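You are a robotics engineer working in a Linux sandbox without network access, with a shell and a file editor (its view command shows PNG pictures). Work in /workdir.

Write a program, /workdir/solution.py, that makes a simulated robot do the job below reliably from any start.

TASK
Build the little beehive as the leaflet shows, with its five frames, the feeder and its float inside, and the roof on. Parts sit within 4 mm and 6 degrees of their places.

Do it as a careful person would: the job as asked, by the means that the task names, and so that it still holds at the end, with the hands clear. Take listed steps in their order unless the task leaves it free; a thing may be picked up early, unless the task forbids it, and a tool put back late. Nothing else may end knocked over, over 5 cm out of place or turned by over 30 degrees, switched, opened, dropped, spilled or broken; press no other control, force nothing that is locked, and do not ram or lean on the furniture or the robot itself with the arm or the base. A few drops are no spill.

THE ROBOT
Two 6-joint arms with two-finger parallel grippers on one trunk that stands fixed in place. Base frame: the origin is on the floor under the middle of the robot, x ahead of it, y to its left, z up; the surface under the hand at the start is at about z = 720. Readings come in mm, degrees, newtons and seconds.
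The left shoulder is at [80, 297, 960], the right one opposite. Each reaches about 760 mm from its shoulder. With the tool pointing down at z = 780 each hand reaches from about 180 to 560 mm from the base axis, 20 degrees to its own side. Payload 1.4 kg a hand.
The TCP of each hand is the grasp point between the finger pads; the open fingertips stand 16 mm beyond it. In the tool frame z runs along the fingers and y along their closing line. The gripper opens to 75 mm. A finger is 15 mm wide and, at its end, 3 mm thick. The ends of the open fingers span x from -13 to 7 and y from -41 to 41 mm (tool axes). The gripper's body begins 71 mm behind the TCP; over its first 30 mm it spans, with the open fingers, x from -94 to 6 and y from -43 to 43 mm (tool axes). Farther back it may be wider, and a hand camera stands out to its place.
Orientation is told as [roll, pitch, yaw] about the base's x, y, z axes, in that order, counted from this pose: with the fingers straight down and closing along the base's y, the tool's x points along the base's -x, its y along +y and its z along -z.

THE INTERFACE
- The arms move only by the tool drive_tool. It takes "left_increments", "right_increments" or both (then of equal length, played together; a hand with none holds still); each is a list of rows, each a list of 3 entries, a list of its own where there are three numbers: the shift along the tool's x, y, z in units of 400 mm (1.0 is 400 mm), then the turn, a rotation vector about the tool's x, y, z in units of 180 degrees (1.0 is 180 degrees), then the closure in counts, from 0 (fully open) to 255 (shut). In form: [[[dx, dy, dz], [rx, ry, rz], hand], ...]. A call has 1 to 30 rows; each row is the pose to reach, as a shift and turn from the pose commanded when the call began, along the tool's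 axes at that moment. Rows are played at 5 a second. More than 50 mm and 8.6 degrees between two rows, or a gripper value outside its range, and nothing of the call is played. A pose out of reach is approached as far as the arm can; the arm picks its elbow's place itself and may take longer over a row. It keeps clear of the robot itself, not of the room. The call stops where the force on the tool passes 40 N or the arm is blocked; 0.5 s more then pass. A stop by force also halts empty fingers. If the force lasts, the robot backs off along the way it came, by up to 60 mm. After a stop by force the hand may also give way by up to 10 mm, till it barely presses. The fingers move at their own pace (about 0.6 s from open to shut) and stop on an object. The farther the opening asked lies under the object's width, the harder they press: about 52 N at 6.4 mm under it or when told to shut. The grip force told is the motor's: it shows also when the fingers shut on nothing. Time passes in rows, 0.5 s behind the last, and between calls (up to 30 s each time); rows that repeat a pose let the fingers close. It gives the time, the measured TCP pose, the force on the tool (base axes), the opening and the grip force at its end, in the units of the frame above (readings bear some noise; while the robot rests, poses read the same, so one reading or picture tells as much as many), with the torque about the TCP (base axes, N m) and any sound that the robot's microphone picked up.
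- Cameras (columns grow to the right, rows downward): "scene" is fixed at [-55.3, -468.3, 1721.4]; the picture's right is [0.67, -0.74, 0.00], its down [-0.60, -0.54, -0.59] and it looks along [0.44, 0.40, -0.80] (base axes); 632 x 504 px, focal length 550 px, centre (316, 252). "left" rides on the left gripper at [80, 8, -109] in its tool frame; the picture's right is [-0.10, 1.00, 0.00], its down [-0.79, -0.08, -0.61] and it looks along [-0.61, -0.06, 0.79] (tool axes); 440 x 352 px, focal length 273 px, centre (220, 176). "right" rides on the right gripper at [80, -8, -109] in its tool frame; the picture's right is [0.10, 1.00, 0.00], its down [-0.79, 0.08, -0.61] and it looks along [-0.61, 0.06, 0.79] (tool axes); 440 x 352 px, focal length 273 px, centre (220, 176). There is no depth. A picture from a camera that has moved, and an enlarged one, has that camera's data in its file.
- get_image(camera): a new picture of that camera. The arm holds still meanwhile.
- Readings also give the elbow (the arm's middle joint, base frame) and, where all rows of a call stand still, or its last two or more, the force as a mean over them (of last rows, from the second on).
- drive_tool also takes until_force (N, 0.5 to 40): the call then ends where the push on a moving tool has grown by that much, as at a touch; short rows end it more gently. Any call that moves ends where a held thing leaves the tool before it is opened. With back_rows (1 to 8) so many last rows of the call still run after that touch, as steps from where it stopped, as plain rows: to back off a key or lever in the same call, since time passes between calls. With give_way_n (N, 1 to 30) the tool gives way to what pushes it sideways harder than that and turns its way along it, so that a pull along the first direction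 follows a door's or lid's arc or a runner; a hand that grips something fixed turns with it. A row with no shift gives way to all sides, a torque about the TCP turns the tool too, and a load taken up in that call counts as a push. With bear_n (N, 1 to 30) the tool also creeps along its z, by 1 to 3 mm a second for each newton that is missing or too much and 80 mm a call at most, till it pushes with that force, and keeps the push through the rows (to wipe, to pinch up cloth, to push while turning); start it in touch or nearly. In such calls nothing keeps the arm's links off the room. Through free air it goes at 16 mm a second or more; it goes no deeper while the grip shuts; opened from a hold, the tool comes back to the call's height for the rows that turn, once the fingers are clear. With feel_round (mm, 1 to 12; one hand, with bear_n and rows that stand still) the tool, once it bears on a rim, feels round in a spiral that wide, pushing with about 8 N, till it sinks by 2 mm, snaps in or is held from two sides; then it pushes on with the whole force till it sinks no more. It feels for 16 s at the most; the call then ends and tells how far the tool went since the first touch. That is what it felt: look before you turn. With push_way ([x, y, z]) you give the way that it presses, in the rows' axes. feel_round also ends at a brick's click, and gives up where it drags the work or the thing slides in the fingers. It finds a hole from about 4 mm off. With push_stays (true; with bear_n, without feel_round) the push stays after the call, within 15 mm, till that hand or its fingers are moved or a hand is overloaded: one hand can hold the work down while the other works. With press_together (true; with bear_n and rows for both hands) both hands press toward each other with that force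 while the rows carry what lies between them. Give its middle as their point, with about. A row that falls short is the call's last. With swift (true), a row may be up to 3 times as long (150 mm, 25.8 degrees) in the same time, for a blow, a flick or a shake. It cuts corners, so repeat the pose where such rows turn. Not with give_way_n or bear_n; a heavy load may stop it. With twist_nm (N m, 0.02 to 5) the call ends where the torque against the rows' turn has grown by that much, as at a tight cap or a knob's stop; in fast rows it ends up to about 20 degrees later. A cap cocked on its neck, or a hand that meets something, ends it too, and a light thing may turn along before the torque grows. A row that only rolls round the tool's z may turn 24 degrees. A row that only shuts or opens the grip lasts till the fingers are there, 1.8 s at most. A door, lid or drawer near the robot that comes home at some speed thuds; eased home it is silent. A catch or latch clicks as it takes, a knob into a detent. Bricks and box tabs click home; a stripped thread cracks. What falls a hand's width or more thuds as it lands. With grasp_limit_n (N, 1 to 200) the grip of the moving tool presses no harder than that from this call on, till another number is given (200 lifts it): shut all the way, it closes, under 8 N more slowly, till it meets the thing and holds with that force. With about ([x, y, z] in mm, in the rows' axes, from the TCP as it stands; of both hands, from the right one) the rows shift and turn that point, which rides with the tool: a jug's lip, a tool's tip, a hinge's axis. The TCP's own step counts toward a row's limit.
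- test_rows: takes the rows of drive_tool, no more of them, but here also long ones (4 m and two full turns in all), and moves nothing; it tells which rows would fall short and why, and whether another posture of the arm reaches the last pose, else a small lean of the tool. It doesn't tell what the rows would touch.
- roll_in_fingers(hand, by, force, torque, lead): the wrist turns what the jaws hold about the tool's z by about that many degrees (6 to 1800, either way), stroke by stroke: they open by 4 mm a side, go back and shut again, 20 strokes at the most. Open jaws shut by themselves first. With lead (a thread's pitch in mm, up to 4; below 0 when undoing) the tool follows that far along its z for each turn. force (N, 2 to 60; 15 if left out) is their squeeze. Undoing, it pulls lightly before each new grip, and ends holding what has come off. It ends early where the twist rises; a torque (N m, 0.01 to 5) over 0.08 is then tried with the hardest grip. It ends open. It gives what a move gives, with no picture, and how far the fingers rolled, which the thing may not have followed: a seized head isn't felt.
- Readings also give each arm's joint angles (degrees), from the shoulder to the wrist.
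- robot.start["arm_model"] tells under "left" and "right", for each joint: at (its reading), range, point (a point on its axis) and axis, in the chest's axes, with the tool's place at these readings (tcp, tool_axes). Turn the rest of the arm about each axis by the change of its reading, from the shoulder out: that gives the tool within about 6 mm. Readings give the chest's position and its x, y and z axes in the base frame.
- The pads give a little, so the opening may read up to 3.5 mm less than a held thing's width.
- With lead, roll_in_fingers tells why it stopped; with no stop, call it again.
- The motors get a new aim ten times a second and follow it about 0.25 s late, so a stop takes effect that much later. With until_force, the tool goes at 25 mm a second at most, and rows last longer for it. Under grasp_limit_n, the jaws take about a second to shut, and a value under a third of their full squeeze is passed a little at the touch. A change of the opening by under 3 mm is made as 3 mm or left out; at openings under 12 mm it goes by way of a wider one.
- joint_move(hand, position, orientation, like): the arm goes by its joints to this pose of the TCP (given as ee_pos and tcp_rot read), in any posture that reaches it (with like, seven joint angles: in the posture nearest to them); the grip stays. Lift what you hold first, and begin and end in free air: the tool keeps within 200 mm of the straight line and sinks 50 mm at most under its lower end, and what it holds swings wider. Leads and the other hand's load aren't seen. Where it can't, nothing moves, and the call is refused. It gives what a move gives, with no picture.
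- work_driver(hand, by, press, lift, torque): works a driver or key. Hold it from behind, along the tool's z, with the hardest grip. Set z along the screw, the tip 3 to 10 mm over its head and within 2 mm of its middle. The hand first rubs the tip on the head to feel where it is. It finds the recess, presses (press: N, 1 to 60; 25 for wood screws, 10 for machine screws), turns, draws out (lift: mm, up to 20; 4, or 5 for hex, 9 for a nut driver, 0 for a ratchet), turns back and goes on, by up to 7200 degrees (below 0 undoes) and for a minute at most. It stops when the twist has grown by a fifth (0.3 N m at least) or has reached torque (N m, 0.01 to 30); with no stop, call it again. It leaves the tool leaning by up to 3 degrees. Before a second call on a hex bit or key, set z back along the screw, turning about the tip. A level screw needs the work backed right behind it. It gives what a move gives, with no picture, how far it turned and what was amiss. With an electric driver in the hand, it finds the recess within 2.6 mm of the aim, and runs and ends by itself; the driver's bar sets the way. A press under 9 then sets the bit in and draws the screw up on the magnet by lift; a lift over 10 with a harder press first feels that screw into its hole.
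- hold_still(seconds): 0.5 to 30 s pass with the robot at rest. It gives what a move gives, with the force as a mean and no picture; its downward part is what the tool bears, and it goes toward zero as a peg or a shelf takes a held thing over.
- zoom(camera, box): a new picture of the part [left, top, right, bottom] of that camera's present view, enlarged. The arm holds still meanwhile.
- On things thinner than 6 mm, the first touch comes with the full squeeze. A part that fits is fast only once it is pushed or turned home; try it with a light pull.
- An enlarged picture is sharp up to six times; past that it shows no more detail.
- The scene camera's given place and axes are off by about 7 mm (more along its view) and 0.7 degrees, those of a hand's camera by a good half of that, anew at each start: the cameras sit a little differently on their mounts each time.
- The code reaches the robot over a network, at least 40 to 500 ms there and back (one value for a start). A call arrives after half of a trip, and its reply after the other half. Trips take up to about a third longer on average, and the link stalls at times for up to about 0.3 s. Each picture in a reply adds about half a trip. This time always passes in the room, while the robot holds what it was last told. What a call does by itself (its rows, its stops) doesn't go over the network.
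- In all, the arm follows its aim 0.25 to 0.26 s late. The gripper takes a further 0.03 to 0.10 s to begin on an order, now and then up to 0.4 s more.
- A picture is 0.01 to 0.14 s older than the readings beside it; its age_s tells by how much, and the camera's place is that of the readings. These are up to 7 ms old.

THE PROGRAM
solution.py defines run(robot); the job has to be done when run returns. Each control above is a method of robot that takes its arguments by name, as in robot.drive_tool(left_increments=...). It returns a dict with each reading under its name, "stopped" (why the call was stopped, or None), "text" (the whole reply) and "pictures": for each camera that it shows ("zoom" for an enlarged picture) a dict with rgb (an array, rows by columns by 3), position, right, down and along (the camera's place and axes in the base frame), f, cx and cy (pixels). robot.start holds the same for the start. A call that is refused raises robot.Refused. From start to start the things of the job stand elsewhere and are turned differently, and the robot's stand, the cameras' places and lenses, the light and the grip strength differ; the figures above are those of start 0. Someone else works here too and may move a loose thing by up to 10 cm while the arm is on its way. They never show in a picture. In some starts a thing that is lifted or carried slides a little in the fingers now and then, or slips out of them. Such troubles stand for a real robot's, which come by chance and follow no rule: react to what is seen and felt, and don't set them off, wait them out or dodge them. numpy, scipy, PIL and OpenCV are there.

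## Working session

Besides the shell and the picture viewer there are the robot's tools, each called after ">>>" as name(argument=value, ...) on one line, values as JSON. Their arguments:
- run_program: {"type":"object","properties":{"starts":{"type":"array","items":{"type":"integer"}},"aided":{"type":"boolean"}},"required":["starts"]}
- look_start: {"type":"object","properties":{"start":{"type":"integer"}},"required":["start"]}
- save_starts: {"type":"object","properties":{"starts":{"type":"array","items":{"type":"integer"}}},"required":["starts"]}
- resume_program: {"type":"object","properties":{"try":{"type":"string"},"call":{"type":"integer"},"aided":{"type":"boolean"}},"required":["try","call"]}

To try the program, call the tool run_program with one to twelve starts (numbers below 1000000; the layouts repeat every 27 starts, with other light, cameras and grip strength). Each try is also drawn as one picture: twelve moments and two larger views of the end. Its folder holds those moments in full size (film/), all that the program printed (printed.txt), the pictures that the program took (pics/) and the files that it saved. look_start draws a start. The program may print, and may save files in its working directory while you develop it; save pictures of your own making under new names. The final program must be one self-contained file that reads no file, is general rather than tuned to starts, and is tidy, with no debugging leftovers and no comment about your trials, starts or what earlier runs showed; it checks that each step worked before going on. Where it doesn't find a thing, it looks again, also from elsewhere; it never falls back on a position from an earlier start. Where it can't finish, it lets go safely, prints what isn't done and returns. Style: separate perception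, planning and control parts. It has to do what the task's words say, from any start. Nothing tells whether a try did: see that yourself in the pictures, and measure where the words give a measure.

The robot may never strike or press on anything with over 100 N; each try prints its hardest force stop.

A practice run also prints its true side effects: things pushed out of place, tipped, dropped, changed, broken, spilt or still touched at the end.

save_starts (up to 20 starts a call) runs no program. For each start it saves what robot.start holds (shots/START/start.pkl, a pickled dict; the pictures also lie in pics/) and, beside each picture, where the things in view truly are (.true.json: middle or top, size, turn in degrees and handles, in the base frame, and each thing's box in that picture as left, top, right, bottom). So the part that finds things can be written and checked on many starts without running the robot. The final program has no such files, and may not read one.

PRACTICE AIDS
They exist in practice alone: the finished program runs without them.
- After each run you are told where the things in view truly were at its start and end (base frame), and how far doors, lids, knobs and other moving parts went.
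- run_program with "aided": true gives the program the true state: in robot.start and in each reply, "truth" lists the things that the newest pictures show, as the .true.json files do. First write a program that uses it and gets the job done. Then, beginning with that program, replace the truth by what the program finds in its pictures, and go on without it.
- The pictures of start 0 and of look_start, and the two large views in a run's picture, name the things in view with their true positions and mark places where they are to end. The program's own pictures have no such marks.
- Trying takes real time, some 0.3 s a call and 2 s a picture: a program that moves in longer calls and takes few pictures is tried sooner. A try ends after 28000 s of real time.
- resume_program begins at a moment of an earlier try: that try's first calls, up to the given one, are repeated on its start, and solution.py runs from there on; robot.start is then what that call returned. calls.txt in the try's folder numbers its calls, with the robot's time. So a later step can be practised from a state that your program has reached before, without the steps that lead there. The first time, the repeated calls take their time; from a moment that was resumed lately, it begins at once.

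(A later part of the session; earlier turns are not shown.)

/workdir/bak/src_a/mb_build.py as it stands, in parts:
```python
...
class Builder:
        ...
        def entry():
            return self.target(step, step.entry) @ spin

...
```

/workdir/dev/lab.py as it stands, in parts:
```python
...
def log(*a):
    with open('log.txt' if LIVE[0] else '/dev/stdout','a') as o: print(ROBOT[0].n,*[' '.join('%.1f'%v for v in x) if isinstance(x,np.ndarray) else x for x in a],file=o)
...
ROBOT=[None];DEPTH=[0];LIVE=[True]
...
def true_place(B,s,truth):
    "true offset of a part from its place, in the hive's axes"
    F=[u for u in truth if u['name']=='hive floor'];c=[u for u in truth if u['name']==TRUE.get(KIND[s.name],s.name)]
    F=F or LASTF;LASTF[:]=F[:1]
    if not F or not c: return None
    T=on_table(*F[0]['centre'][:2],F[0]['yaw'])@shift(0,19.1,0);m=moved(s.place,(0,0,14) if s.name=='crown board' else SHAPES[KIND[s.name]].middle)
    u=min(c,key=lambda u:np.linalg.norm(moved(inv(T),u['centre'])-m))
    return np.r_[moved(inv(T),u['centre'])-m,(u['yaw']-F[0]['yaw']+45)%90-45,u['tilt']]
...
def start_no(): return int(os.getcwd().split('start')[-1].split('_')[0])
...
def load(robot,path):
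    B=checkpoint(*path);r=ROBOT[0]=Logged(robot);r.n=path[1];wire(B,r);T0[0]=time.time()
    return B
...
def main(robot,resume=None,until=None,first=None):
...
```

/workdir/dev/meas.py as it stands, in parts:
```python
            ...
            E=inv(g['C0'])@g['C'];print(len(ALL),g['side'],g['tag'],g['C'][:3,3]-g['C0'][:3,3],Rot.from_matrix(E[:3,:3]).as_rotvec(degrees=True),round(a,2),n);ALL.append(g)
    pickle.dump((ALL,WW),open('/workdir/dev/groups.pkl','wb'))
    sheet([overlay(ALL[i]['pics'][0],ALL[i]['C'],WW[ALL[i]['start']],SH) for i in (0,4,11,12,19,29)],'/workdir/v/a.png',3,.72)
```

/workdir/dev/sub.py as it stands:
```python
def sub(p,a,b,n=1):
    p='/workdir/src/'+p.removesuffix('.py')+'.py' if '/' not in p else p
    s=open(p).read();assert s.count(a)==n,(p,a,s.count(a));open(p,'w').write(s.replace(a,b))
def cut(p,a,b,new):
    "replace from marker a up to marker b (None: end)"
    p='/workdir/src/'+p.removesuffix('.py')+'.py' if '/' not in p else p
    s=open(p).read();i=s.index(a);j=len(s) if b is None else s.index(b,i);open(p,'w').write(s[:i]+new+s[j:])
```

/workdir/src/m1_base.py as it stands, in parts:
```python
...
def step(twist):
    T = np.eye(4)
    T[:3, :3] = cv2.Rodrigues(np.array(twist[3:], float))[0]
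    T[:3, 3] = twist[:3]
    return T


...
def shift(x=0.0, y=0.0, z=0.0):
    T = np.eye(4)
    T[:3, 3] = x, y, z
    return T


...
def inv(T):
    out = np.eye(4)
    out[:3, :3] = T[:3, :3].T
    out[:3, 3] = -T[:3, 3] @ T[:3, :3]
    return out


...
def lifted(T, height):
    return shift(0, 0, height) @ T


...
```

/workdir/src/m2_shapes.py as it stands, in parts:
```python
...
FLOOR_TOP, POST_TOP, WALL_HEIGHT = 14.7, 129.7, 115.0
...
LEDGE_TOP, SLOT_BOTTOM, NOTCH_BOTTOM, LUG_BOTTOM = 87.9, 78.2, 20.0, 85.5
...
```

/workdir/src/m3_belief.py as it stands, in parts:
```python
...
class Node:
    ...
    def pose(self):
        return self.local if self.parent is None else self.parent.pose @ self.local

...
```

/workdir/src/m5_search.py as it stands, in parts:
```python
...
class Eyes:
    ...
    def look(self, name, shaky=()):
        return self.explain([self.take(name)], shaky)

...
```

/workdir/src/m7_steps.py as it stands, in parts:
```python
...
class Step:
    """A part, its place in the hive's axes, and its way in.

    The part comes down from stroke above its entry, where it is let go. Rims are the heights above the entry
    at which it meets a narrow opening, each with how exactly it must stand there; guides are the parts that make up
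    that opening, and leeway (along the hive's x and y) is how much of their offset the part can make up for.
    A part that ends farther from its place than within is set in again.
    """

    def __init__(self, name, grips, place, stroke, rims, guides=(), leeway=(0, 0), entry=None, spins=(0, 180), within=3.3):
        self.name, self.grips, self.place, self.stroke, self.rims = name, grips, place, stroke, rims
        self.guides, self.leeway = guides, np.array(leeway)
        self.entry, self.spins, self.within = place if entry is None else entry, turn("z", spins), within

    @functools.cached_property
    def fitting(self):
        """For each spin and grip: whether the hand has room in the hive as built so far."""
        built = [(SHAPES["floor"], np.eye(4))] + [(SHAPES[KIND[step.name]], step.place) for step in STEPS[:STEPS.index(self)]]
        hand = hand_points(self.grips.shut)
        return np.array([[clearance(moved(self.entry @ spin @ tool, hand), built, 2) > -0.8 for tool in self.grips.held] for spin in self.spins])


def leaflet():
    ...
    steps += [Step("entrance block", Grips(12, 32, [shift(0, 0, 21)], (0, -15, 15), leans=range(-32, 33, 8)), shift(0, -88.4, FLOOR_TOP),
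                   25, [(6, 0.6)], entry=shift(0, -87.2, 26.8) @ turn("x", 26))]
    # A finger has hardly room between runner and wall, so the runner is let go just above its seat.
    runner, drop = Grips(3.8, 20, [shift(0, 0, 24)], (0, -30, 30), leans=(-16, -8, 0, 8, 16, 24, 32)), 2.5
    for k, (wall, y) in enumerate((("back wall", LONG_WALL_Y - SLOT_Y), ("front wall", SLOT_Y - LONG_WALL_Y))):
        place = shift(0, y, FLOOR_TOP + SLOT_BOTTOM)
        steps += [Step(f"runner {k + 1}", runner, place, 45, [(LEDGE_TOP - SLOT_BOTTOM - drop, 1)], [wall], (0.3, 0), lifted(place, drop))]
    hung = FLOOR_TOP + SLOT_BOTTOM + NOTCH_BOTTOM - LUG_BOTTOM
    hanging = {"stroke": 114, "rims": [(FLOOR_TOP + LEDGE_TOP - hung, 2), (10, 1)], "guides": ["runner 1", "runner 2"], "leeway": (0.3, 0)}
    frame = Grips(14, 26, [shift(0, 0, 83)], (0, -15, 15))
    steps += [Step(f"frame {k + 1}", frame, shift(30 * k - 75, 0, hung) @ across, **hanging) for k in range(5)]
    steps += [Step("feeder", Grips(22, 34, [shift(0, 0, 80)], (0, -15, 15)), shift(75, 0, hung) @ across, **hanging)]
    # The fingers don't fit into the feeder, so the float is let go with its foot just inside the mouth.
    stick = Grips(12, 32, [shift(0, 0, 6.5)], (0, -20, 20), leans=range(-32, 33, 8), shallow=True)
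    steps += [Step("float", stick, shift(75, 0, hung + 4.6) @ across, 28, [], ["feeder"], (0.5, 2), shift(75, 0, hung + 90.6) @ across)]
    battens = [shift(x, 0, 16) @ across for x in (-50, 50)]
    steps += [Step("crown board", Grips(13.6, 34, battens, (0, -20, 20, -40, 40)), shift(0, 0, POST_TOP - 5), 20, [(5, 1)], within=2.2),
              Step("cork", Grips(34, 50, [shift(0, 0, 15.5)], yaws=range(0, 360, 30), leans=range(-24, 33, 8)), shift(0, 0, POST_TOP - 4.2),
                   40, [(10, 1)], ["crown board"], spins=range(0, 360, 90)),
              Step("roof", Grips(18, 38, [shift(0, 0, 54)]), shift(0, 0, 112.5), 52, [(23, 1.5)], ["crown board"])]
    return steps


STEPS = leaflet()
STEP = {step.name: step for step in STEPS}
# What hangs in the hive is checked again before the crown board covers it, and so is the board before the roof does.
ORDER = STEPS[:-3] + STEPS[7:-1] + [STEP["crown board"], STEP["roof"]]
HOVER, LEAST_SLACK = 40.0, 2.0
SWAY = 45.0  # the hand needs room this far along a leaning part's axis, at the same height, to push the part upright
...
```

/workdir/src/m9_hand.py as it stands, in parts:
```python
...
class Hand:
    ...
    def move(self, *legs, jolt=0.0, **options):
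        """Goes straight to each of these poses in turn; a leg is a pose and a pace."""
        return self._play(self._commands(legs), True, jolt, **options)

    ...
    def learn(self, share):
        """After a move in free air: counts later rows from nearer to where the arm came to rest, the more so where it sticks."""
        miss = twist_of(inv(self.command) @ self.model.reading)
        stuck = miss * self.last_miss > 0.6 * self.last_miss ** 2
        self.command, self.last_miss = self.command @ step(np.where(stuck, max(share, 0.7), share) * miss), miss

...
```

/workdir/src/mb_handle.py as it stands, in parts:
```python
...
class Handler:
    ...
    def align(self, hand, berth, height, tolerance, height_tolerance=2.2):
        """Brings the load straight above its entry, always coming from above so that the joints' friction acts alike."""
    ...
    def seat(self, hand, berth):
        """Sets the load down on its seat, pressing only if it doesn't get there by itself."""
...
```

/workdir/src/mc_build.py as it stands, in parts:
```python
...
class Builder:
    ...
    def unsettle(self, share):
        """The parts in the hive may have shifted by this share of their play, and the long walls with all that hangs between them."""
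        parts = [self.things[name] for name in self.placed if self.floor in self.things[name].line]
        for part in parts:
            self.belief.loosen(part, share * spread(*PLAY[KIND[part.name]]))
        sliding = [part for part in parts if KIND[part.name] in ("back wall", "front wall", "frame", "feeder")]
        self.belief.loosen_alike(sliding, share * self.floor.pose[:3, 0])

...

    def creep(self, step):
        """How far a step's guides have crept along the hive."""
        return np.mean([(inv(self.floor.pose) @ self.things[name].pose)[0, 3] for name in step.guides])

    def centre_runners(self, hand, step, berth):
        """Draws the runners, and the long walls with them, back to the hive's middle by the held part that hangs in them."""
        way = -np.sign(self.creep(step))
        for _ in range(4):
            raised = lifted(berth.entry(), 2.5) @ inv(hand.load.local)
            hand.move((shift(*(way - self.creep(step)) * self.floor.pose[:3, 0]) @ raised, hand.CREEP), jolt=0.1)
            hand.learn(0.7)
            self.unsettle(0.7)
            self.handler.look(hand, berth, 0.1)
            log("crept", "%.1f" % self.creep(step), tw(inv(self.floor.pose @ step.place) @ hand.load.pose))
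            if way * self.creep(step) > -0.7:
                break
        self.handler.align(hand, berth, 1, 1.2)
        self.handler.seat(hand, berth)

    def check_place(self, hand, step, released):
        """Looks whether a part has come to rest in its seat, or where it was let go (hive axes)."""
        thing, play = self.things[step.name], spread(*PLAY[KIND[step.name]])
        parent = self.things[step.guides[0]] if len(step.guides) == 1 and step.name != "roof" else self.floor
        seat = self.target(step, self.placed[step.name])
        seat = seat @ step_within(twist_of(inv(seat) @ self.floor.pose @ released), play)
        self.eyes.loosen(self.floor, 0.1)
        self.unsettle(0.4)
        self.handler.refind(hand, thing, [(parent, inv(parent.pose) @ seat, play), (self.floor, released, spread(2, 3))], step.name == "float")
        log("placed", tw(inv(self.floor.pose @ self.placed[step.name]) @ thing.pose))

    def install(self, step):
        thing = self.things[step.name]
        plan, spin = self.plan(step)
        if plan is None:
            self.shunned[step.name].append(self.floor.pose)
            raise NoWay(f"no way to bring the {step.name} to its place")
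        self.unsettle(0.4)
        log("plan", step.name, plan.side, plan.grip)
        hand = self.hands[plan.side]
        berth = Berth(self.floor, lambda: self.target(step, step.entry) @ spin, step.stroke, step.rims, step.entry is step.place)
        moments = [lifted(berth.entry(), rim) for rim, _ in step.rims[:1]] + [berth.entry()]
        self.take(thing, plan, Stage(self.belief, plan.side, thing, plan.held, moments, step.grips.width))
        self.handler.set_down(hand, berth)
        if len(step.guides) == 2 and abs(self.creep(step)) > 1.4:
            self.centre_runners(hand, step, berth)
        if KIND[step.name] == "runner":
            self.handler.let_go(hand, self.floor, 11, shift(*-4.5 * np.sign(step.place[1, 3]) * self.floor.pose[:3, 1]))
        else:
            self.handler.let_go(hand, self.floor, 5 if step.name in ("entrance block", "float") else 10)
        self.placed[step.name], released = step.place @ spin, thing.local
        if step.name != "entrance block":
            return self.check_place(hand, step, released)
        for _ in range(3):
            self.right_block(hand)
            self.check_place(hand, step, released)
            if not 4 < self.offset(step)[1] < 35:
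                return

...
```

```bash
cd /workdir; cat src/m9_hand.py; sed -n 125,206p src/m7_steps.py
```

```text
from m8_site import *

# ======================================================================================
# Control 1: one arm
# ======================================================================================


class Trouble(Exception):
    """A step didn't go as planned."""


class NoWay(Trouble):
    """An arm can't get where it should."""


class Blocked(NoWay):
    """The robot has kept one arm from coming nearer to the other."""


class Lost(Trouble):
    """A thing doesn't show, wherever it is looked for."""


class Dropped(Trouble):
    """A part has slipped out of the fingers."""


class Hand:
    """Moves one arm by true poses of its tool and keeps the belief up with it."""

    FAST, SLOW, CREEP = (45.0, 8.0), (14.0, 3.0), (3.0, 0.8)
    FELL_SHORT = "it fell short"

    def __init__(self, robot, belief, side):
        self.robot, self.belief, self.side, self.model = robot, belief, side, belief.arms[side]
        self.command = self.model.reading
        self.closure, self.load, self.hold = 0, None, 0.0
        self.last_miss, self.force = np.zeros(6), np.zeros(3)

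    @property
    def pose(self):
        return self.model.pose

    @property
    def opening(self):
        return self.model.opening

    @property
    def has_dropped(self):
        return self.load is not None and self.opening < max(self.hold - 3, self.hold / 2)

    def space(self):
        return Space(self.belief, self.side, self.opening, self.load, self.load and inv(self.load.local))

    def _play(self, commands, slow, jolt, **options):
        """Plays commanded poses; returns why the robot stopped, if it did."""
        for first in range(0, len(commands), 30):
            chunk = commands[first:first + 30]
            twists = [twist_of(inv(self.command) @ T) for T in chunk]
            rows = [[(t[:3] / 400).tolist(), (t[3:] / np.pi).tolist(), self.closure] for t in twists]
            try:
                reply = self.robot.drive_tool(**{self.side + "_increments": rows}, **options)
            except self.robot.Refused as refusal:
                raise Trouble(f"a move was refused: {refusal}") from refusal
            reading, self.force = tool_reading(reply, self.side), np.array(reply[self.side + "_force"])
            stopped = reply["stopped"]
            halted = bool(stopped) or "out of reach" in reply["text"]  # the robot then counts rows from where the arm is
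            passed = [reading] if stopped else chunk[:-1] + [reading]
            self.belief.arm_moved(self.side, passed, reply[self.side + "_grip_width"], slow and not stopped, jolt)
            self.command = reading if halted else chunk[-1]
            if self.has_dropped:
                raise Dropped(f"the {self.load.name} has slipped out of the fingers")
            if "meet the other arm" in reply["text"]:
                raise Blocked(f"the other arm is in the {self.side} hand's way")
            if stopped or ("bear_n" not in options and gap(reading, chunk[-1])[0] > 25):
                return stopped or self.FELL_SHORT
        return None

    def _commands(self, legs):
        commands, last = [self.command], self.pose
        for goal, pace in legs:
            for T in between(last, goal, 25, 5):
                commands += between(commands[-1], self.model.command_for(T), *pace)
            last = goal
        return commands[1:]

    def move(self, *legs, jolt=0.0, **options):
        """Goes straight to each of these poses in turn; a leg is a pose and a pace."""
        return self._play(self._commands(legs), True, jolt, **options)

    def lower(self, tool):
        """Comes down to a pose from above, ending at a touch if the way is long; tells whether it got there."""
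        guard = {"until_force": 12} if self.pose[2, 3] - tool[2, 3] > 14 else {}
        stopped = self.move((lifted(tool, 7), self.SLOW), (tool, self.CREEP), **guard)
        return not stopped and self.pose[2, 3] - tool[2, 3] < 10

    def learn(self, share):
        """After a move in free air: counts later rows from nearer to where the arm came to rest, the more so where it sticks."""
        miss = twist_of(inv(self.command) @ self.model.reading)
        stuck = miss * self.last_miss > 0.6 * self.last_miss ** 2
        self.command, self.last_miss = self.command @ step(np.where(stuck, max(share, 0.7), share) * miss), miss

    def grip(self, opening, *legs):
        """Opens or shuts the fingers, and then goes on at once along these legs."""
        before, self.closure = self.closure, int(round(255 * (1 - np.clip(opening, 0, 75) / 75)))
        if legs:
            self._play([self.command] * 2 + self._commands(legs), True, 0.1)
        elif self.closure != before:
            self._play([self.command] * 3, True, 0.05)

    def bear(self, force, feel=None):
        """Creeps straight down till it pushes with this force; with feel (mm) it seeks an opening that far around."""
        options, before = {} if feel is None else {"feel_round": feel}, self.model.reading[:3, 3]
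        way = self.command[:3, :3].T @ (self.model.command_for(lifted(self.pose, -30))[:3, 3] - before)
        command = self.command.copy()
        if not self._play([self.command] * (1 if feel else 5), True, 0.1, bear_n=force, push_way=(way / np.linalg.norm(way)).tolist(), **options):
            command[:3, 3] = self.model.reading[:3, 3] - [0, 0, force / 2]
            self.command = command

    def rise(self, height):
        """Goes straight up, as far as the arm reaches."""
        self.move((highest(self.model, self.pose, self.pose[2, 3] + height), self.SLOW), jolt=0.1)

    def drag(self, tools):
        """Leads what the fingers hold over the bench through these poses, aiming ahead by as much as friction holds it back.

        Tells whether it got through; either way the arm ends without strain.
        """
        lead, jammed = np.zeros(3), False  # x, y and yaw
        for goal in tools:
            for _ in range(3):
                aim = shift(*goal[:3, 3] + [*lead[:2], 0]) @ turn("z", lead[2]) @ shift(*-goal[:3, 3]) @ goal
                stopped = self.move((aim, (8, 2.5)), jolt=0.05)
                miss = np.r_[(goal - self.pose)[:2, 3], yaw_of(goal @ inv(self.pose))]
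                lead += 0.75 * miss
                if np.hypot(*miss[:2]) < 3 and abs(miss[2]) < 1.5:
                    break
                jammed = stopped or np.hypot(*self.force[:2]) > 13 or abs(lead[2]) > 14
                if jammed:
                    break
            if jammed:
                break
        self.move((self.pose, self.SLOW))
        return not jammed

    def travel(self, goal):
        for _ in range(2):
            way = self.space().route(self.pose, goal, persistent=True)
            if way is None:
                raise NoWay(f"no clear way for the {self.side} hand")
            rows, last = [], self.command
            commands = [self.model.command_for(T) for T in way]
            for command, following in zip(commands, commands[1:] + [None]):
                if following is None or (np.array(gap(last, following)) > self.FAST).any():
                    rows += between(last, command, *self.FAST)
                    last = command
            stopped = self._play(rows, False, 0.0)
            if not stopped:
                return self.learn(0.4)
            if stopped != self.FELL_SHORT or np.hypot(*self.force[:2]) > 13:
                break
            self.learn(1.0)
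        raise Trouble(f"the {self.side} hand didn't get where it was sent: {stopped}")
def slack_over(arm, tools, rise):
    """The slack that an arm has both at these tool poses and so far above them."""
    return np.minimum(arm.slack(tools), arm.slack(lifted(tools, rise)))


def slack_at(arm, entries, grasps, stroke, up=UP):
    """The slack that an arm has both at a part's entry and at the start of its stroke, which runs along this axis of the part."""
    return np.minimum(arm.slack(entries @ grasps), arm.slack(entries @ shift(*stroke * up) @ grasps))


def ease(slack):
    """How easy a move is; slack beyond a dozen degrees adds little."""
    return np.minimum(slack, 12 + 0.2 * (slack - 12))


def grasps_at_hand(belief, thing, grips, gone=()):
    """For each hand that reaches the thing as it lies: which of the grips it can take, their slack and their cost."""
    for side, arm in belief.arms.items():
        tools = thing.pose @ grips.open
        slack = np.minimum(arm.slack(tools), arm.slack(grips.back(tools, HOVER)))
        cramped = thing.parent is not None and arm.slack(lifted(tools, thing.shape.bounds[1, 2] + 15)) < LEAST_SLACK
        space = Space(belief, side, grips.opening, ignore=gone).alone()
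        ranked = [k for k in np.argsort(grips.costs - ease(slack)) if slack[k] > LEAST_SLACK]
        clear = (k for k in ranked if all(space.room(grips.back(tools[k], distance), 3) > 1.2 for distance in (0, HOVER, HOVER / 2)))
        free = list(itertools.islice(clear, 200))
        if free:
            yield side, np.array(free), slack[free], (grips.costs + 2.0 * cramped)[free]


class Transfer:
    """A hand, its grip of a part, how it steps aside in lifting, which target it goes to, and the tool's way there."""

    def __init__(self, side, grips, grip, sidestep, target, way):
        self.side, self.grips, self.grip, self.sidestep, self.target, self.way = side, grips, grip, sidestep, target, way
        self.open, self.held = grips.open[grip], grips.held[grip]


def sidestep_for(belief, thing):
    """The least shift that takes a part, raised a little, out from under the platform."""
    skin = moved(lifted(thing.pose, 10), SKIN[thing.shape])
    others = [(other.shape, other.pose) for other in belief.known() if other is not thing]
    for far, bearing in itertools.product((0, 20, 40, 60, 85), (0, 45, -45, 90, -90)):
        offset = far * np.array([np.cos(bearing * DEG), np.sin(bearing * DEG), 0])
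        if clearance(skin + offset + [0, 0, 90], TRUNK, 12) > 10 and (not far or clearance(skin + offset, others, 8) > 6):
            return shift(*offset)
    return np.eye(4)


def way_off(tool):
    """How the opened fingers are drawn off a part."""
    back = tool @ shift(0, 0, -10)
    return back, lifted(back, HOVER - 10)


def has_room(belief, side, thing, grips, goal, sway):
    """Whether the hand fits where it lets a part go, if only just in the hive, and can leave."""
    tight = Space(belief, side, grips.shut, ignore=belief.family(thing)).alone()
    wide = Space(belief, side, grips.opening, ignore=belief.family(thing) + belief.family(belief.things["floor"])).alone()
    return all(tight.room(tool, 3) > -1.3 and all(wide.room(T, 6) > 4 for T in (lifted(tool, 5), *way_off(tool)))
               for tool in [goal] + [shift(*sway) @ goal] * bool(np.abs(sway).max() > 5))


def plan_transfer(belief, thing, grips, targets, target_costs, stroke, failed, suits=lambda target: True, up=UP):
    """The easiest way to bring a thing down onto one of these poses (base frame) that suits, unlike the failed ways; or None."""
    options = []
    for side, free, slack, costs in grasps_at_hand(belief, thing, grips):
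        for plan in failed:
            costs = costs + [6.0 * (plan.side == side and gap(plan.open, grips.open[grip])[1] < 13) for grip in free]
        both = np.minimum(slack, slack_at(belief.arms[side], targets[:, None], grips.held[free], stroke, up))
        merit = np.where(both > LEAST_SLACK, ease(both) - costs - target_costs[:, None], -np.inf)
        options += [(merit[target, k], side, free[k], target) for target in range(len(targets))
                    for k in np.argsort(-merit[target])[:max(3, 200 // len(targets))] if merit[target, k] > -np.inf]
    sidestep = sidestep_for(belief, thing)
    for _, side, grip, target in sorted(options, key=lambda option: -option[0])[:500]:
        start, goal = thing.pose @ grips.open[grip], targets[target] @ grips.held[grip]
        raised, hover = sidestep @ grips.back(start, HOVER), targets[target] @ shift(*stroke * up) @ grips.held[grip]
        sway = SWAY * targets[target, :2, :3] @ up
        if belief.arms[side].slack(raised) > 0 and has_room(belief, side, thing, grips, goal, sway) and suits(target):
            way = Space(belief, side, grips.width, thing, grips.held[grip]).alone().route(raised, hover)
            if way is not None:
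                return Transfer(side, grips, grip, sidestep, target, [start, raised] + way + [goal])
    return None
```

```bash
cd /workdir; python3 - <<'E'
import glob,re,numpy as np
C=[];Bd=[];R=[]
for d in sorted(glob.glob('/workdir/runs/0[3-5]*')):
    try: L=open(d+'/log.txt').read().split('\n')
    except: continue
    cur=None
    for l in L:
        w=l.split()
        if len(w)>2 and w[1]=='plan': cur=' '.join(w[2:-2])
        if len(w)>2 and w[1]=='placed':
            v=np.array(w[2:],float)
            {'cork':C,'crown board':Bd,'roof':R}.get(cur,[]).append(np.hypot(*v[:2]))
for n,x in (('cork',C),('board',Bd),('roof',R)): print(n,len(x),np.sort(x).round(1)[::-1][:25],np.median(x))
E
grep -h -A8 "crept" runs/05[01]*/log.txt | grep "crept\|placed" | head -30
```

```text
cork 80 [3.8 3.7 3.3 3.1 2.7 2.7 2.5 2.4 2.4 2.3 2.2 2.2 2.2 2.2 2.1 2.1 2.1 2.
 2.  2.  2.  1.8 1.7 1.7 1.7] 1.2041594578792294
board 82 [2.3 2.  1.8 1.8 1.7 1.7 1.6 1.5 1.4 1.3 1.3 1.3 1.3 1.3 1.3 1.3 1.3 1.2
 1.2 1.2 1.1 1.1 1.1 1.1 1. ] 0.8154234499766935
roof 78 [3.1 2.4 2.3 2.1 2.  2.  2.  2.  2.  1.9 1.9 1.7 1.7 1.7 1.7 1.7 1.6 1.6
 1.6 1.6 1.5 1.5 1.5 1.5 1.5] 1.3284677151482323
480 crept -2.1 -1.4 1.6 0.6 -0.8 0.1 -179.8
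483 crept -1.1 -0.9 0.7 2.1 -0.2 0.4 -179.8
486 crept -0.6 -0.5 0.2 2.7 -0.3 0.4 -179.8
508 placed 1.5 2.3 -0.2 1.2 -0.1 -0.3
509 crept -1.4 -2.4 1.1 0.2 -1.1 -0.0 -179.5
512 crept -1.2 1.9 1.1 1.2 0.4 0.4 -179.8
515 crept -0.4 2.4 0.1 1.6 0.6 0.4 -179.8
537 placed 1.0 4.2 0.5 1.8 -0.3 -0.5
```

```bash
cd /workdir; cat dev/sub.py; cat > /tmp/e1.py <<'E'
import sys;sys.path.insert(0,'/workdir/dev')
from sub import *
f='m7_steps.py'
sub(f,'''    A part that ends farther from its place than within is set in again.
    """

    def __init__(self, name, grips, place, stroke, rims, guides=(), leeway=(0, 0), entry=None, spins=(0, 180), within=3.3):
        self.name, self.grips, self.place, self.stroke, self.rims = name, grips, place, stroke, rims
        self.guides, self.leeway = guides, np.array(leeway)
''','''    Loose marks the hive's axes along which the guides can creep. A part that ends farther from its place than within is set in again.
    """

    def __init__(self, name, grips, place, stroke, rims, guides=(), leeway=(0, 0), entry=None, spins=(0, 180), within=3.3, loose=(0, 0, 0)):
        self.name, self.grips, self.place, self.stroke, self.rims = name, grips, place, stroke, rims
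        self.guides, self.leeway, self.loose = guides, np.array(leeway), np.array(loose)
''')
sub(f,'''    hanging = {"stroke": 114, "rims": [(FLOOR_TOP + LEDGE_TOP - hung, 2), (10, 1)], "guides": ["runner 1", "runner 2"], "leeway": (0.3, 0)}
''','''    hanging = {"stroke": 114, "rims": [(FLOOR_TOP + LEDGE_TOP - hung, 2), (10, 1)],
               "guides": ["runner 1", "runner 2"], "leeway": (0.3, 0), "loose": (1, 0, 0)}
''')
sub(f,'''["crown board"], spins=range(0, 360, 90)),''','''["crown board"], spins=range(0, 360, 90), within=2.8, loose=(1, 1, 0)),''')
sub(f,'''# What hangs in the hive is checked again before the crown board covers it, and so is the board before the roof does.
ORDER = STEPS[:-3] + STEPS[7:-1] + [STEP["crown board"], STEP["roof"]]
''','''ORDER = STEPS[:-3] + STEPS[7:]  # what hangs in the hive is checked again before the crown board covers it
''')
f='mc_build.py'
cut(f,'    def creep(self, step):','    def check_place(self','''    def creep(self, step):
        """How far a step's guides have crept from their places (hive axes)."""
        crept = [(inv(self.floor.pose) @ self.things[name].pose - self.placed[name])[:3, 3] for name in step.guides]
        return step.loose * np.sum(crept, axis=0) / max(len(crept), 1)

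    def centre_guides(self, hand, step, berth):
        """Draws a step's guides back to their places by the held part that sits in them."""
        way = -self.creep(step) / np.linalg.norm(self.creep(step))
        for _ in range(4):
            raised = lifted(berth.entry(), 2.5) @ inv(hand.load.local)
            hand.move((shift(*self.floor.pose[:3, :3] @ (way - self.creep(step))) @ raised, hand.CREEP), jolt=0.1)
            hand.learn(0.7)
            self.unsettle(0.7)
            self.handler.look(hand, berth, 0.1)
            log("crept", self.creep(step), tw(inv(self.floor.pose @ step.place) @ hand.load.pose))
            if way @ self.creep(step) > -0.7:
                break
        self.handler.align(hand, berth, 1, 1.2)
        self.handler.seat(hand, berth)

''')
sub(f,'''        if len(step.guides) == 2 and abs(self.creep(step)) > 1.4:
            self.centre_runners(hand, step, berth)
''','''        if np.abs(self.creep(step)).max() > 1.4:
            self.centre_guides(hand, step, berth)
''')
E
python3 /tmp/e1.py; grep -n "def creep" -A22 src/mc_build.py; sed -n 175,230p src/m2_shapes.py; cat dev/topple.py | head -40
```

```text
def sub(p,a,b,n=1):
    p='/workdir/src/'+p.removesuffix('.py')+'.py' if '/' not in p else p
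    s=open(p).read();assert s.count(a)==n,(p,a,s.count(a));open(p,'w').write(s.replace(a,b))
def cut(p,a,b,new):
    "replace from marker a up to marker b (None: end)"
    p='/workdir/src/'+p.removesuffix('.py')+'.py' if '/' not in p else p
    s=open(p).read();i=s.index(a);j=len(s) if b is None else s.index(b,i);open(p,'w').write(s[:i]+new+s[j:])
122:    def creep(self, step):
123-        """How far a step's guides have crept from their places (hive axes)."""
124-        crept = [(inv(self.floor.pose) @ self.things[name].pose - self.placed[name])[:3, 3] for name in step.guides]
125-        return step.loose * np.sum(crept, axis=0) / max(len(crept), 1)
126-
127-    def centre_guides(self, hand, step, berth):
128-        """Draws a step's guides back to their places by the held part that sits in them."""
129-        way = -self.creep(step) / np.linalg.norm(self.creep(step))
130-        for _ in range(4):
131-            raised = lifted(berth.entry(), 2.5) @ inv(hand.load.local)
132-            hand.move((shift(*self.floor.pose[:3, :3] @ (way - self.creep(step))) @ raised, hand.CREEP), jolt=0.1)
133-            hand.learn(0.7)
134-            self.unsettle(0.7)
135-            self.handler.look(hand, berth, 0.1)
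136-            log("crept", self.creep(step), tw(inv(self.floor.pose @ step.place) @ hand.load.pose))
137-            if way @ self.creep(step) > -0.7:
138-                break
139-        self.handler.align(hand, berth, 1, 1.2)
140-        self.handler.seat(hand, berth)
141-
142-    def check_place(self, hand, step, released):
143-        """Looks whether a part has come to rest in its seat, or where it was let go (hive axes)."""
144-        thing, play = self.things[step.name], spread(*PLAY[KIND[step.name]])

# How far a part strays in its seat (standard deviations: mm along, and degrees about, its axes).
PLAY = {
    "end wall": ((1.2, 0.3, 0.1), (0.25, 0.1, 0.2)), "back wall": ((1.2, 0.3, 0.1), (0.25, 0.1, 0.2)),
    "front wall": ((1.2, 0.3, 0.1), (0.25, 0.1, 0.2)), "entrance block": ((0.5, 0.9, 0.1), (0.5, 0.1, 0.8)),
    "runner": ((0.4, 0.3, 0.15), (1.0, 0.1, 0.1)), "frame": ((1.4, 0.6, 0.2), (0.4, 0.1, 0.5)),
    "feeder": ((1.4, 0.6, 0.2), (0.4, 0.1, 0.5)), "float": ((2.5, 1.2, 1), (0.5, 0.5, 1)),
    "crown board": ((1, 1, 0.2), (0.1, 0.1, 0.5)), "cork": ((0.7, 0.7, 0.5), (0.5, 0.5, 0.5)), "roof": ((2, 2, 0.5), (0.2, 0.2, 1)),
}

# What stands in each rack: name, kind and the place of its slot.
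RACKS = {
    "wall rack": [("back wall", "back wall", 0), ("front wall", "front wall", 53.1),
                  ("end wall 1", "end wall", 90.3), ("end wall 2", "end wall", 127.4)],
    "runner rack": [("runner 1", "runner", 0), ("runner 2", "runner", 33)],
    "frame rack": [(f"frame {k + 1}", "frame", -40.05 * k) for k in range(5)] + [("feeder", "feeder", -200.25)],
}
RACK_SEAT = 8.0
# Counted from the runner rack: the bench's front edge, its ends, and the space that is left to the leaflet and the props.
BENCH_FRONT, BENCH_ENDS = -250.0, (-925.0, 565.0)
BACKDROP = Shape([((125 + 0.45 * z, 600), (-560, 60), (z, z + 50), "table") for z in range(0, 300, 50)]
                 + [((230, 600), (-900, -560), (0, 300), "table")], [])
SMALL = ("entrance block", "float", "cork")
LOOSE = ("floor", "roof", "crown board") + SMALL
KIND = {name: kind for slots in RACKS.values() for name, kind, _ in slots} | {name: name for name in LOOSE}


def finger_thickness(height):
    return 3.2 + 0.21 * height if height < 28 else min(30.0, 9.1 + 0.5 * (height - 28))


def finger_shape(sign):
    """A finger in tool axes, counted from its pad: a stack of boxes, with its straight edges as lines."""
    heights = (0, 2, 4, 7, 10, 14, 18, 23, 28, 35, 43, 52, 61, 75, 87)
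    boxes = [((-6.5 - 0.95 * (a + b) / 2 if b <= 61 else -94, 6.5), (0, sign * finger_thickness((a + b) / 2)),
              (16 - b, 16 - a), "robot") for a, b in zip(heights, heights[1:])]
    return Shape(boxes, [])


FINGERS = {sign: finger_shape(sign) for sign in (-1, 1)}
PALM = Shape([((-94, 9), (-44, 44), (-105, -62), "robot"), ((-80, -8), (-36, 36), (-200, -105), "robot"),
              ((-150, -80), (-36, 36), (-200, -130), "robot"), ((-14, 72), (-10, 10), (-136, -116), "robot"),
              ((68, 102), (-24, 24), (-138, -103), "robot")], [])
LINKS = {1: Shape([((-40, 40), (-45, 45), (-45, UPPER_ARM + 40), "robot")], []),
         2: Shape([((-100, 35), (-45, 45), (-40, 60), "robot"), ((-92, -28), (-36, 36), (60, FOREARM + 35), "robot")], []),
         3: Shape([((-45, 45), (-45, 45), (-35, WRIST + 35), "robot")], [])}
PLATFORM_FRONT = 163.0
PLATFORM_BOX = [((-80, PLATFORM_FRONT), (-428, 428), (796, 859), "paint")]
PLATFORM = Shape(PLATFORM_BOX, [])
PLATFORM_EDGE = Shape(PLATFORM_BOX, [((PLATFORM_FRONT, -400, 858.9), (PLATFORM_FRONT, 400, 858.9))])
POSTS = Shape([((-72, -18), (-27, 27), (860, 1500), "robot")] + mirrored([((10, 110), (250, 350), (860, 1000), "robot")], "y"), [])
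TRUNK = [(PLATFORM, np.eye(4)), (POSTS, np.eye(4))]


def hand_shapes(tool, opening):
    return [(PALM, tool)] + [(FINGERS[sign], tool @ shift(0, sign * opening / 2, 0)) for sign in (-1, 1)]
"drops a small part tipped over, to practise standing it up"
from lab import *
def topple(B,name,tip,height):
    thing,grips=B.things[name],ROUGH_GRIPS[name]
    spots,merits=free_spots(B.belief,thing,B.floor.pose[None],np.arange(0,360,45))
    best=np.argsort(-merits)[:500]
    targets=lifted(spots[best],height)@tip@shift(*-thing.shape.middle)
    plan=plan_transfer(B.belief,thing,grips,targets,-5*merits[best],HOVER,[],up=tip[2,:3])
    log('NOTE topple',name,plan and plan.side)
    if plan is None: return
    B.failed=[];B.take(thing,plan);hand=B.hands[plan.side]
    B.handler.travel(hand,lifted(targets[plan.target],HOVER)@inv(thing.local))
    hand.move((targets[plan.target]@inv(thing.local),hand.SLOW))
    hand.load=None;B.belief.attach(thing,None);hand.grip(75);hand.rise(60)
    B.belief.lose(thing,fallen=True);B.failed=[]
    save(B,'toppled '+name)
    for k in range(3):
        try:
            B.recover();break
        except Trouble as e: log('NOTE trouble',repr(e))
    log('NOTE after',name,thing.shape.bounds[1].round(),tw(thing.local),[(u['centre'],u['yaw'],u['tilt']) for u in ROBOT[0].truth if u['name']==TRUE.get(name,name)][-1:])
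def trial(robot):
    B=begin(robot);k=start_no()
    topple(B,'cork',turn('y',(70,85,60)[k%3]),(24,24,45)[k%3])
    topple(B,'entrance block',(turn('x',55),turn('y',75),turn('x',50))[k%3],(22,46,50)[k%3])
    B.leave();print('done')
def cork_first(B):
    k=start_no()
    if k<216: return
    for tilt in ((70,55,45),(85,60,45),(60,50,40))[k%3]:
        n=ROBOT[0].n;topple(B,'cork',turn('y',tilt),(24,24,45)[k%3])
        if ROBOT[0].n>n: return
```

```bash
cd /workdir; cat > dev/shove.py <<'E'
"sets the crown board 2.3 mm off, so that the cork step has to draw it back"
from lab import *
def off_centre(B):
    do=B.do;s=STEP['crown board'];nominal=s.place;a=start_no()*2.4
    def wrapped(step):
        if step is s:
            s.place=s.entry=shift(2.3*np.cos(a),2.3*np.sin(a))@nominal
            try: do(step)
            finally: s.place=s.entry=nominal
            B.placed[s.name]=shift(-2.3*np.cos(a),-2.3*np.sin(a))@B.placed[s.name]
        else:
            do(step)
            if step.name=='cork': log('NOTE board',B.creep(step),'true',true_place(B,s,ROBOT[0].truth),'cork',true_place(B,step,ROBOT[0].truth))
    Builder.do=lambda self,step: wrapped(step)
E
cat > solution.py <<'E'
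import sys; sys.path.insert(0,'/workdir/dev')
from shove import *
def run(robot): main(robot,first=off_centre)
E
cd dev; sed -n 1,40p fake.py | cut -c1-200
```

```text
"fake.py 'seeds': whole job on a kinematic robot with perfect sight; seeds <14 are real layouts, others mixed at random"
from lab import *
import m5_search,m9_hand
LAY={0:(475,370,(484,187,179),(434,-365,111),(557,755,158),(309,352,83),(348,-11,87),(317,80)),
1:(525,220,(493,47,-81),(501,-523,0),(494,624,47),(337,242,118),(354,-188,128),(379,-272)),
2:(475,370,(422,183,97),(467,-373,83),(513,765,152),(291,600,76),(291,-266,68),(279,21)),
3:(425,320,(405,141,170),(469,-437,159),(574,742,25),(230,274,112),(276,-260,18),(224,-64)),
4:(425,320,(440,144,-95),(507,-397,149),(474,719,162),(240,375,27),(282,-68,34),(243,-163)),
5:(375,170,(312,15,-86),(446,-585,10),(442,559,63),(193,360,149),(247,-288,90),(489,-77)),
7:(475,170,(466,-29,178),(459,-542,93),(500,566,128),(296,374,107),(285,4,83),(375,-320)),
8:(375,220,(419,46,-100),(261,-518,100),(373,632,35),(186,230,114),(215,-296,151),(189,-32)),
10:(525,220,(539,45,-83),(533,-466,173),(456,598,8),(321,324,87),(335,-220,65),(343,103)),
11:(475,270,(470,98,-95),(393,-457,67),(458,654,38),(276,157,50),(378,-124,101),(311,-133)),
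12:(425,320,(377,170,-18),(428,-424,152),(415,719,64),(255,539,88),(319,-147,-1),(294,-18)),
13:(375,320,(372,140,-88),(400,-424,116),(331,718,96),(205,145,99),(262,-97,132),(232,-186))}
def lay_out(b,seed):
    rng=np.random.default_rng(seed);K=list(LAY)
    X,Y=LAY[seed][:2] if seed in LAY else (rng.choice([375,375,425,475,525]),rng.choice([170,220,270,320,370]))
    put=lambda n,*p:b.put(b.things[n],None,on_table(*p),spread(.1,.1))
    put('runner rack',X,Y);put('wall rack',X,Y+83.1);put('frame rack',X+30,Y-342.3)
    for j,n in enumerate(LOOSE):
        for _ in range(999):
            if seed in LAY: put(n,*LAY[seed][2+j]);break
            L=LAY[rng.choice(K)];p=L[2+j];b.things[n].lost=True;O=bystanders(b,None);s=(6,6) if n=='floor' else (10,40)
            put(n,p[0]-L[0]+X+rng.normal()*s[0],p[1]-L[1]+Y+rng.normal()*s[1],p[2]+rng.normal()*3+180*rng.integers(2) if n=='floor' else rng.uniform(0,180))
            P=moved(b.things[n].pose,SKIN[b.things[n].shape])[:,:2]
            if min(ground_distance(P,o).min() for o in O)>(3 if n=='floor' else 20) and b.things[n].middle[0]>max(182,X-206) and P[:,0].min()>X-245 and (n=='floor' or min(np.linalg.norm(b.things[n].mi
    return X,Y
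class FakeFit:
    pictures=[None]
    def denies(s,t): return False
    def shows(s,t): return True
    def seen(s,t): return .9,99
class Fake:
    class Refused(Exception): pass
    def __init__(s,start): s.start=start;s.n=0;s.cmd={k:tool_reading(start,k) for k in SIDES};s.open={k:75. for k in SIDES};s.truth=[];s.hits={}
    def drive_tool(s,**a):
        s.n+=1;side='left' if 'left_increments' in a else 'right';rows=a[side+'_increments'];c0=last=s.cmd[side];b=s.B.belief;arm=b.arms[side];h=s.B.hands[side];old=arm.reading
        assert 1<=len(rows)<=30
        for r in rows:
```

```bash
cd /workdir; sed -i 's/^def off_centre(B):/ORIG=Builder.do\ndef off_centre(B):/; s/do=B.do;/do=lambda step:ORIG(B,step);/' dev/shove.py; cd dev; OMP_NUM_THREADS=1 timeout 500 python3 fake.py "[4]" 2>&1 | tail -5
```

```text
4 ok 425,320 36s 263 
```

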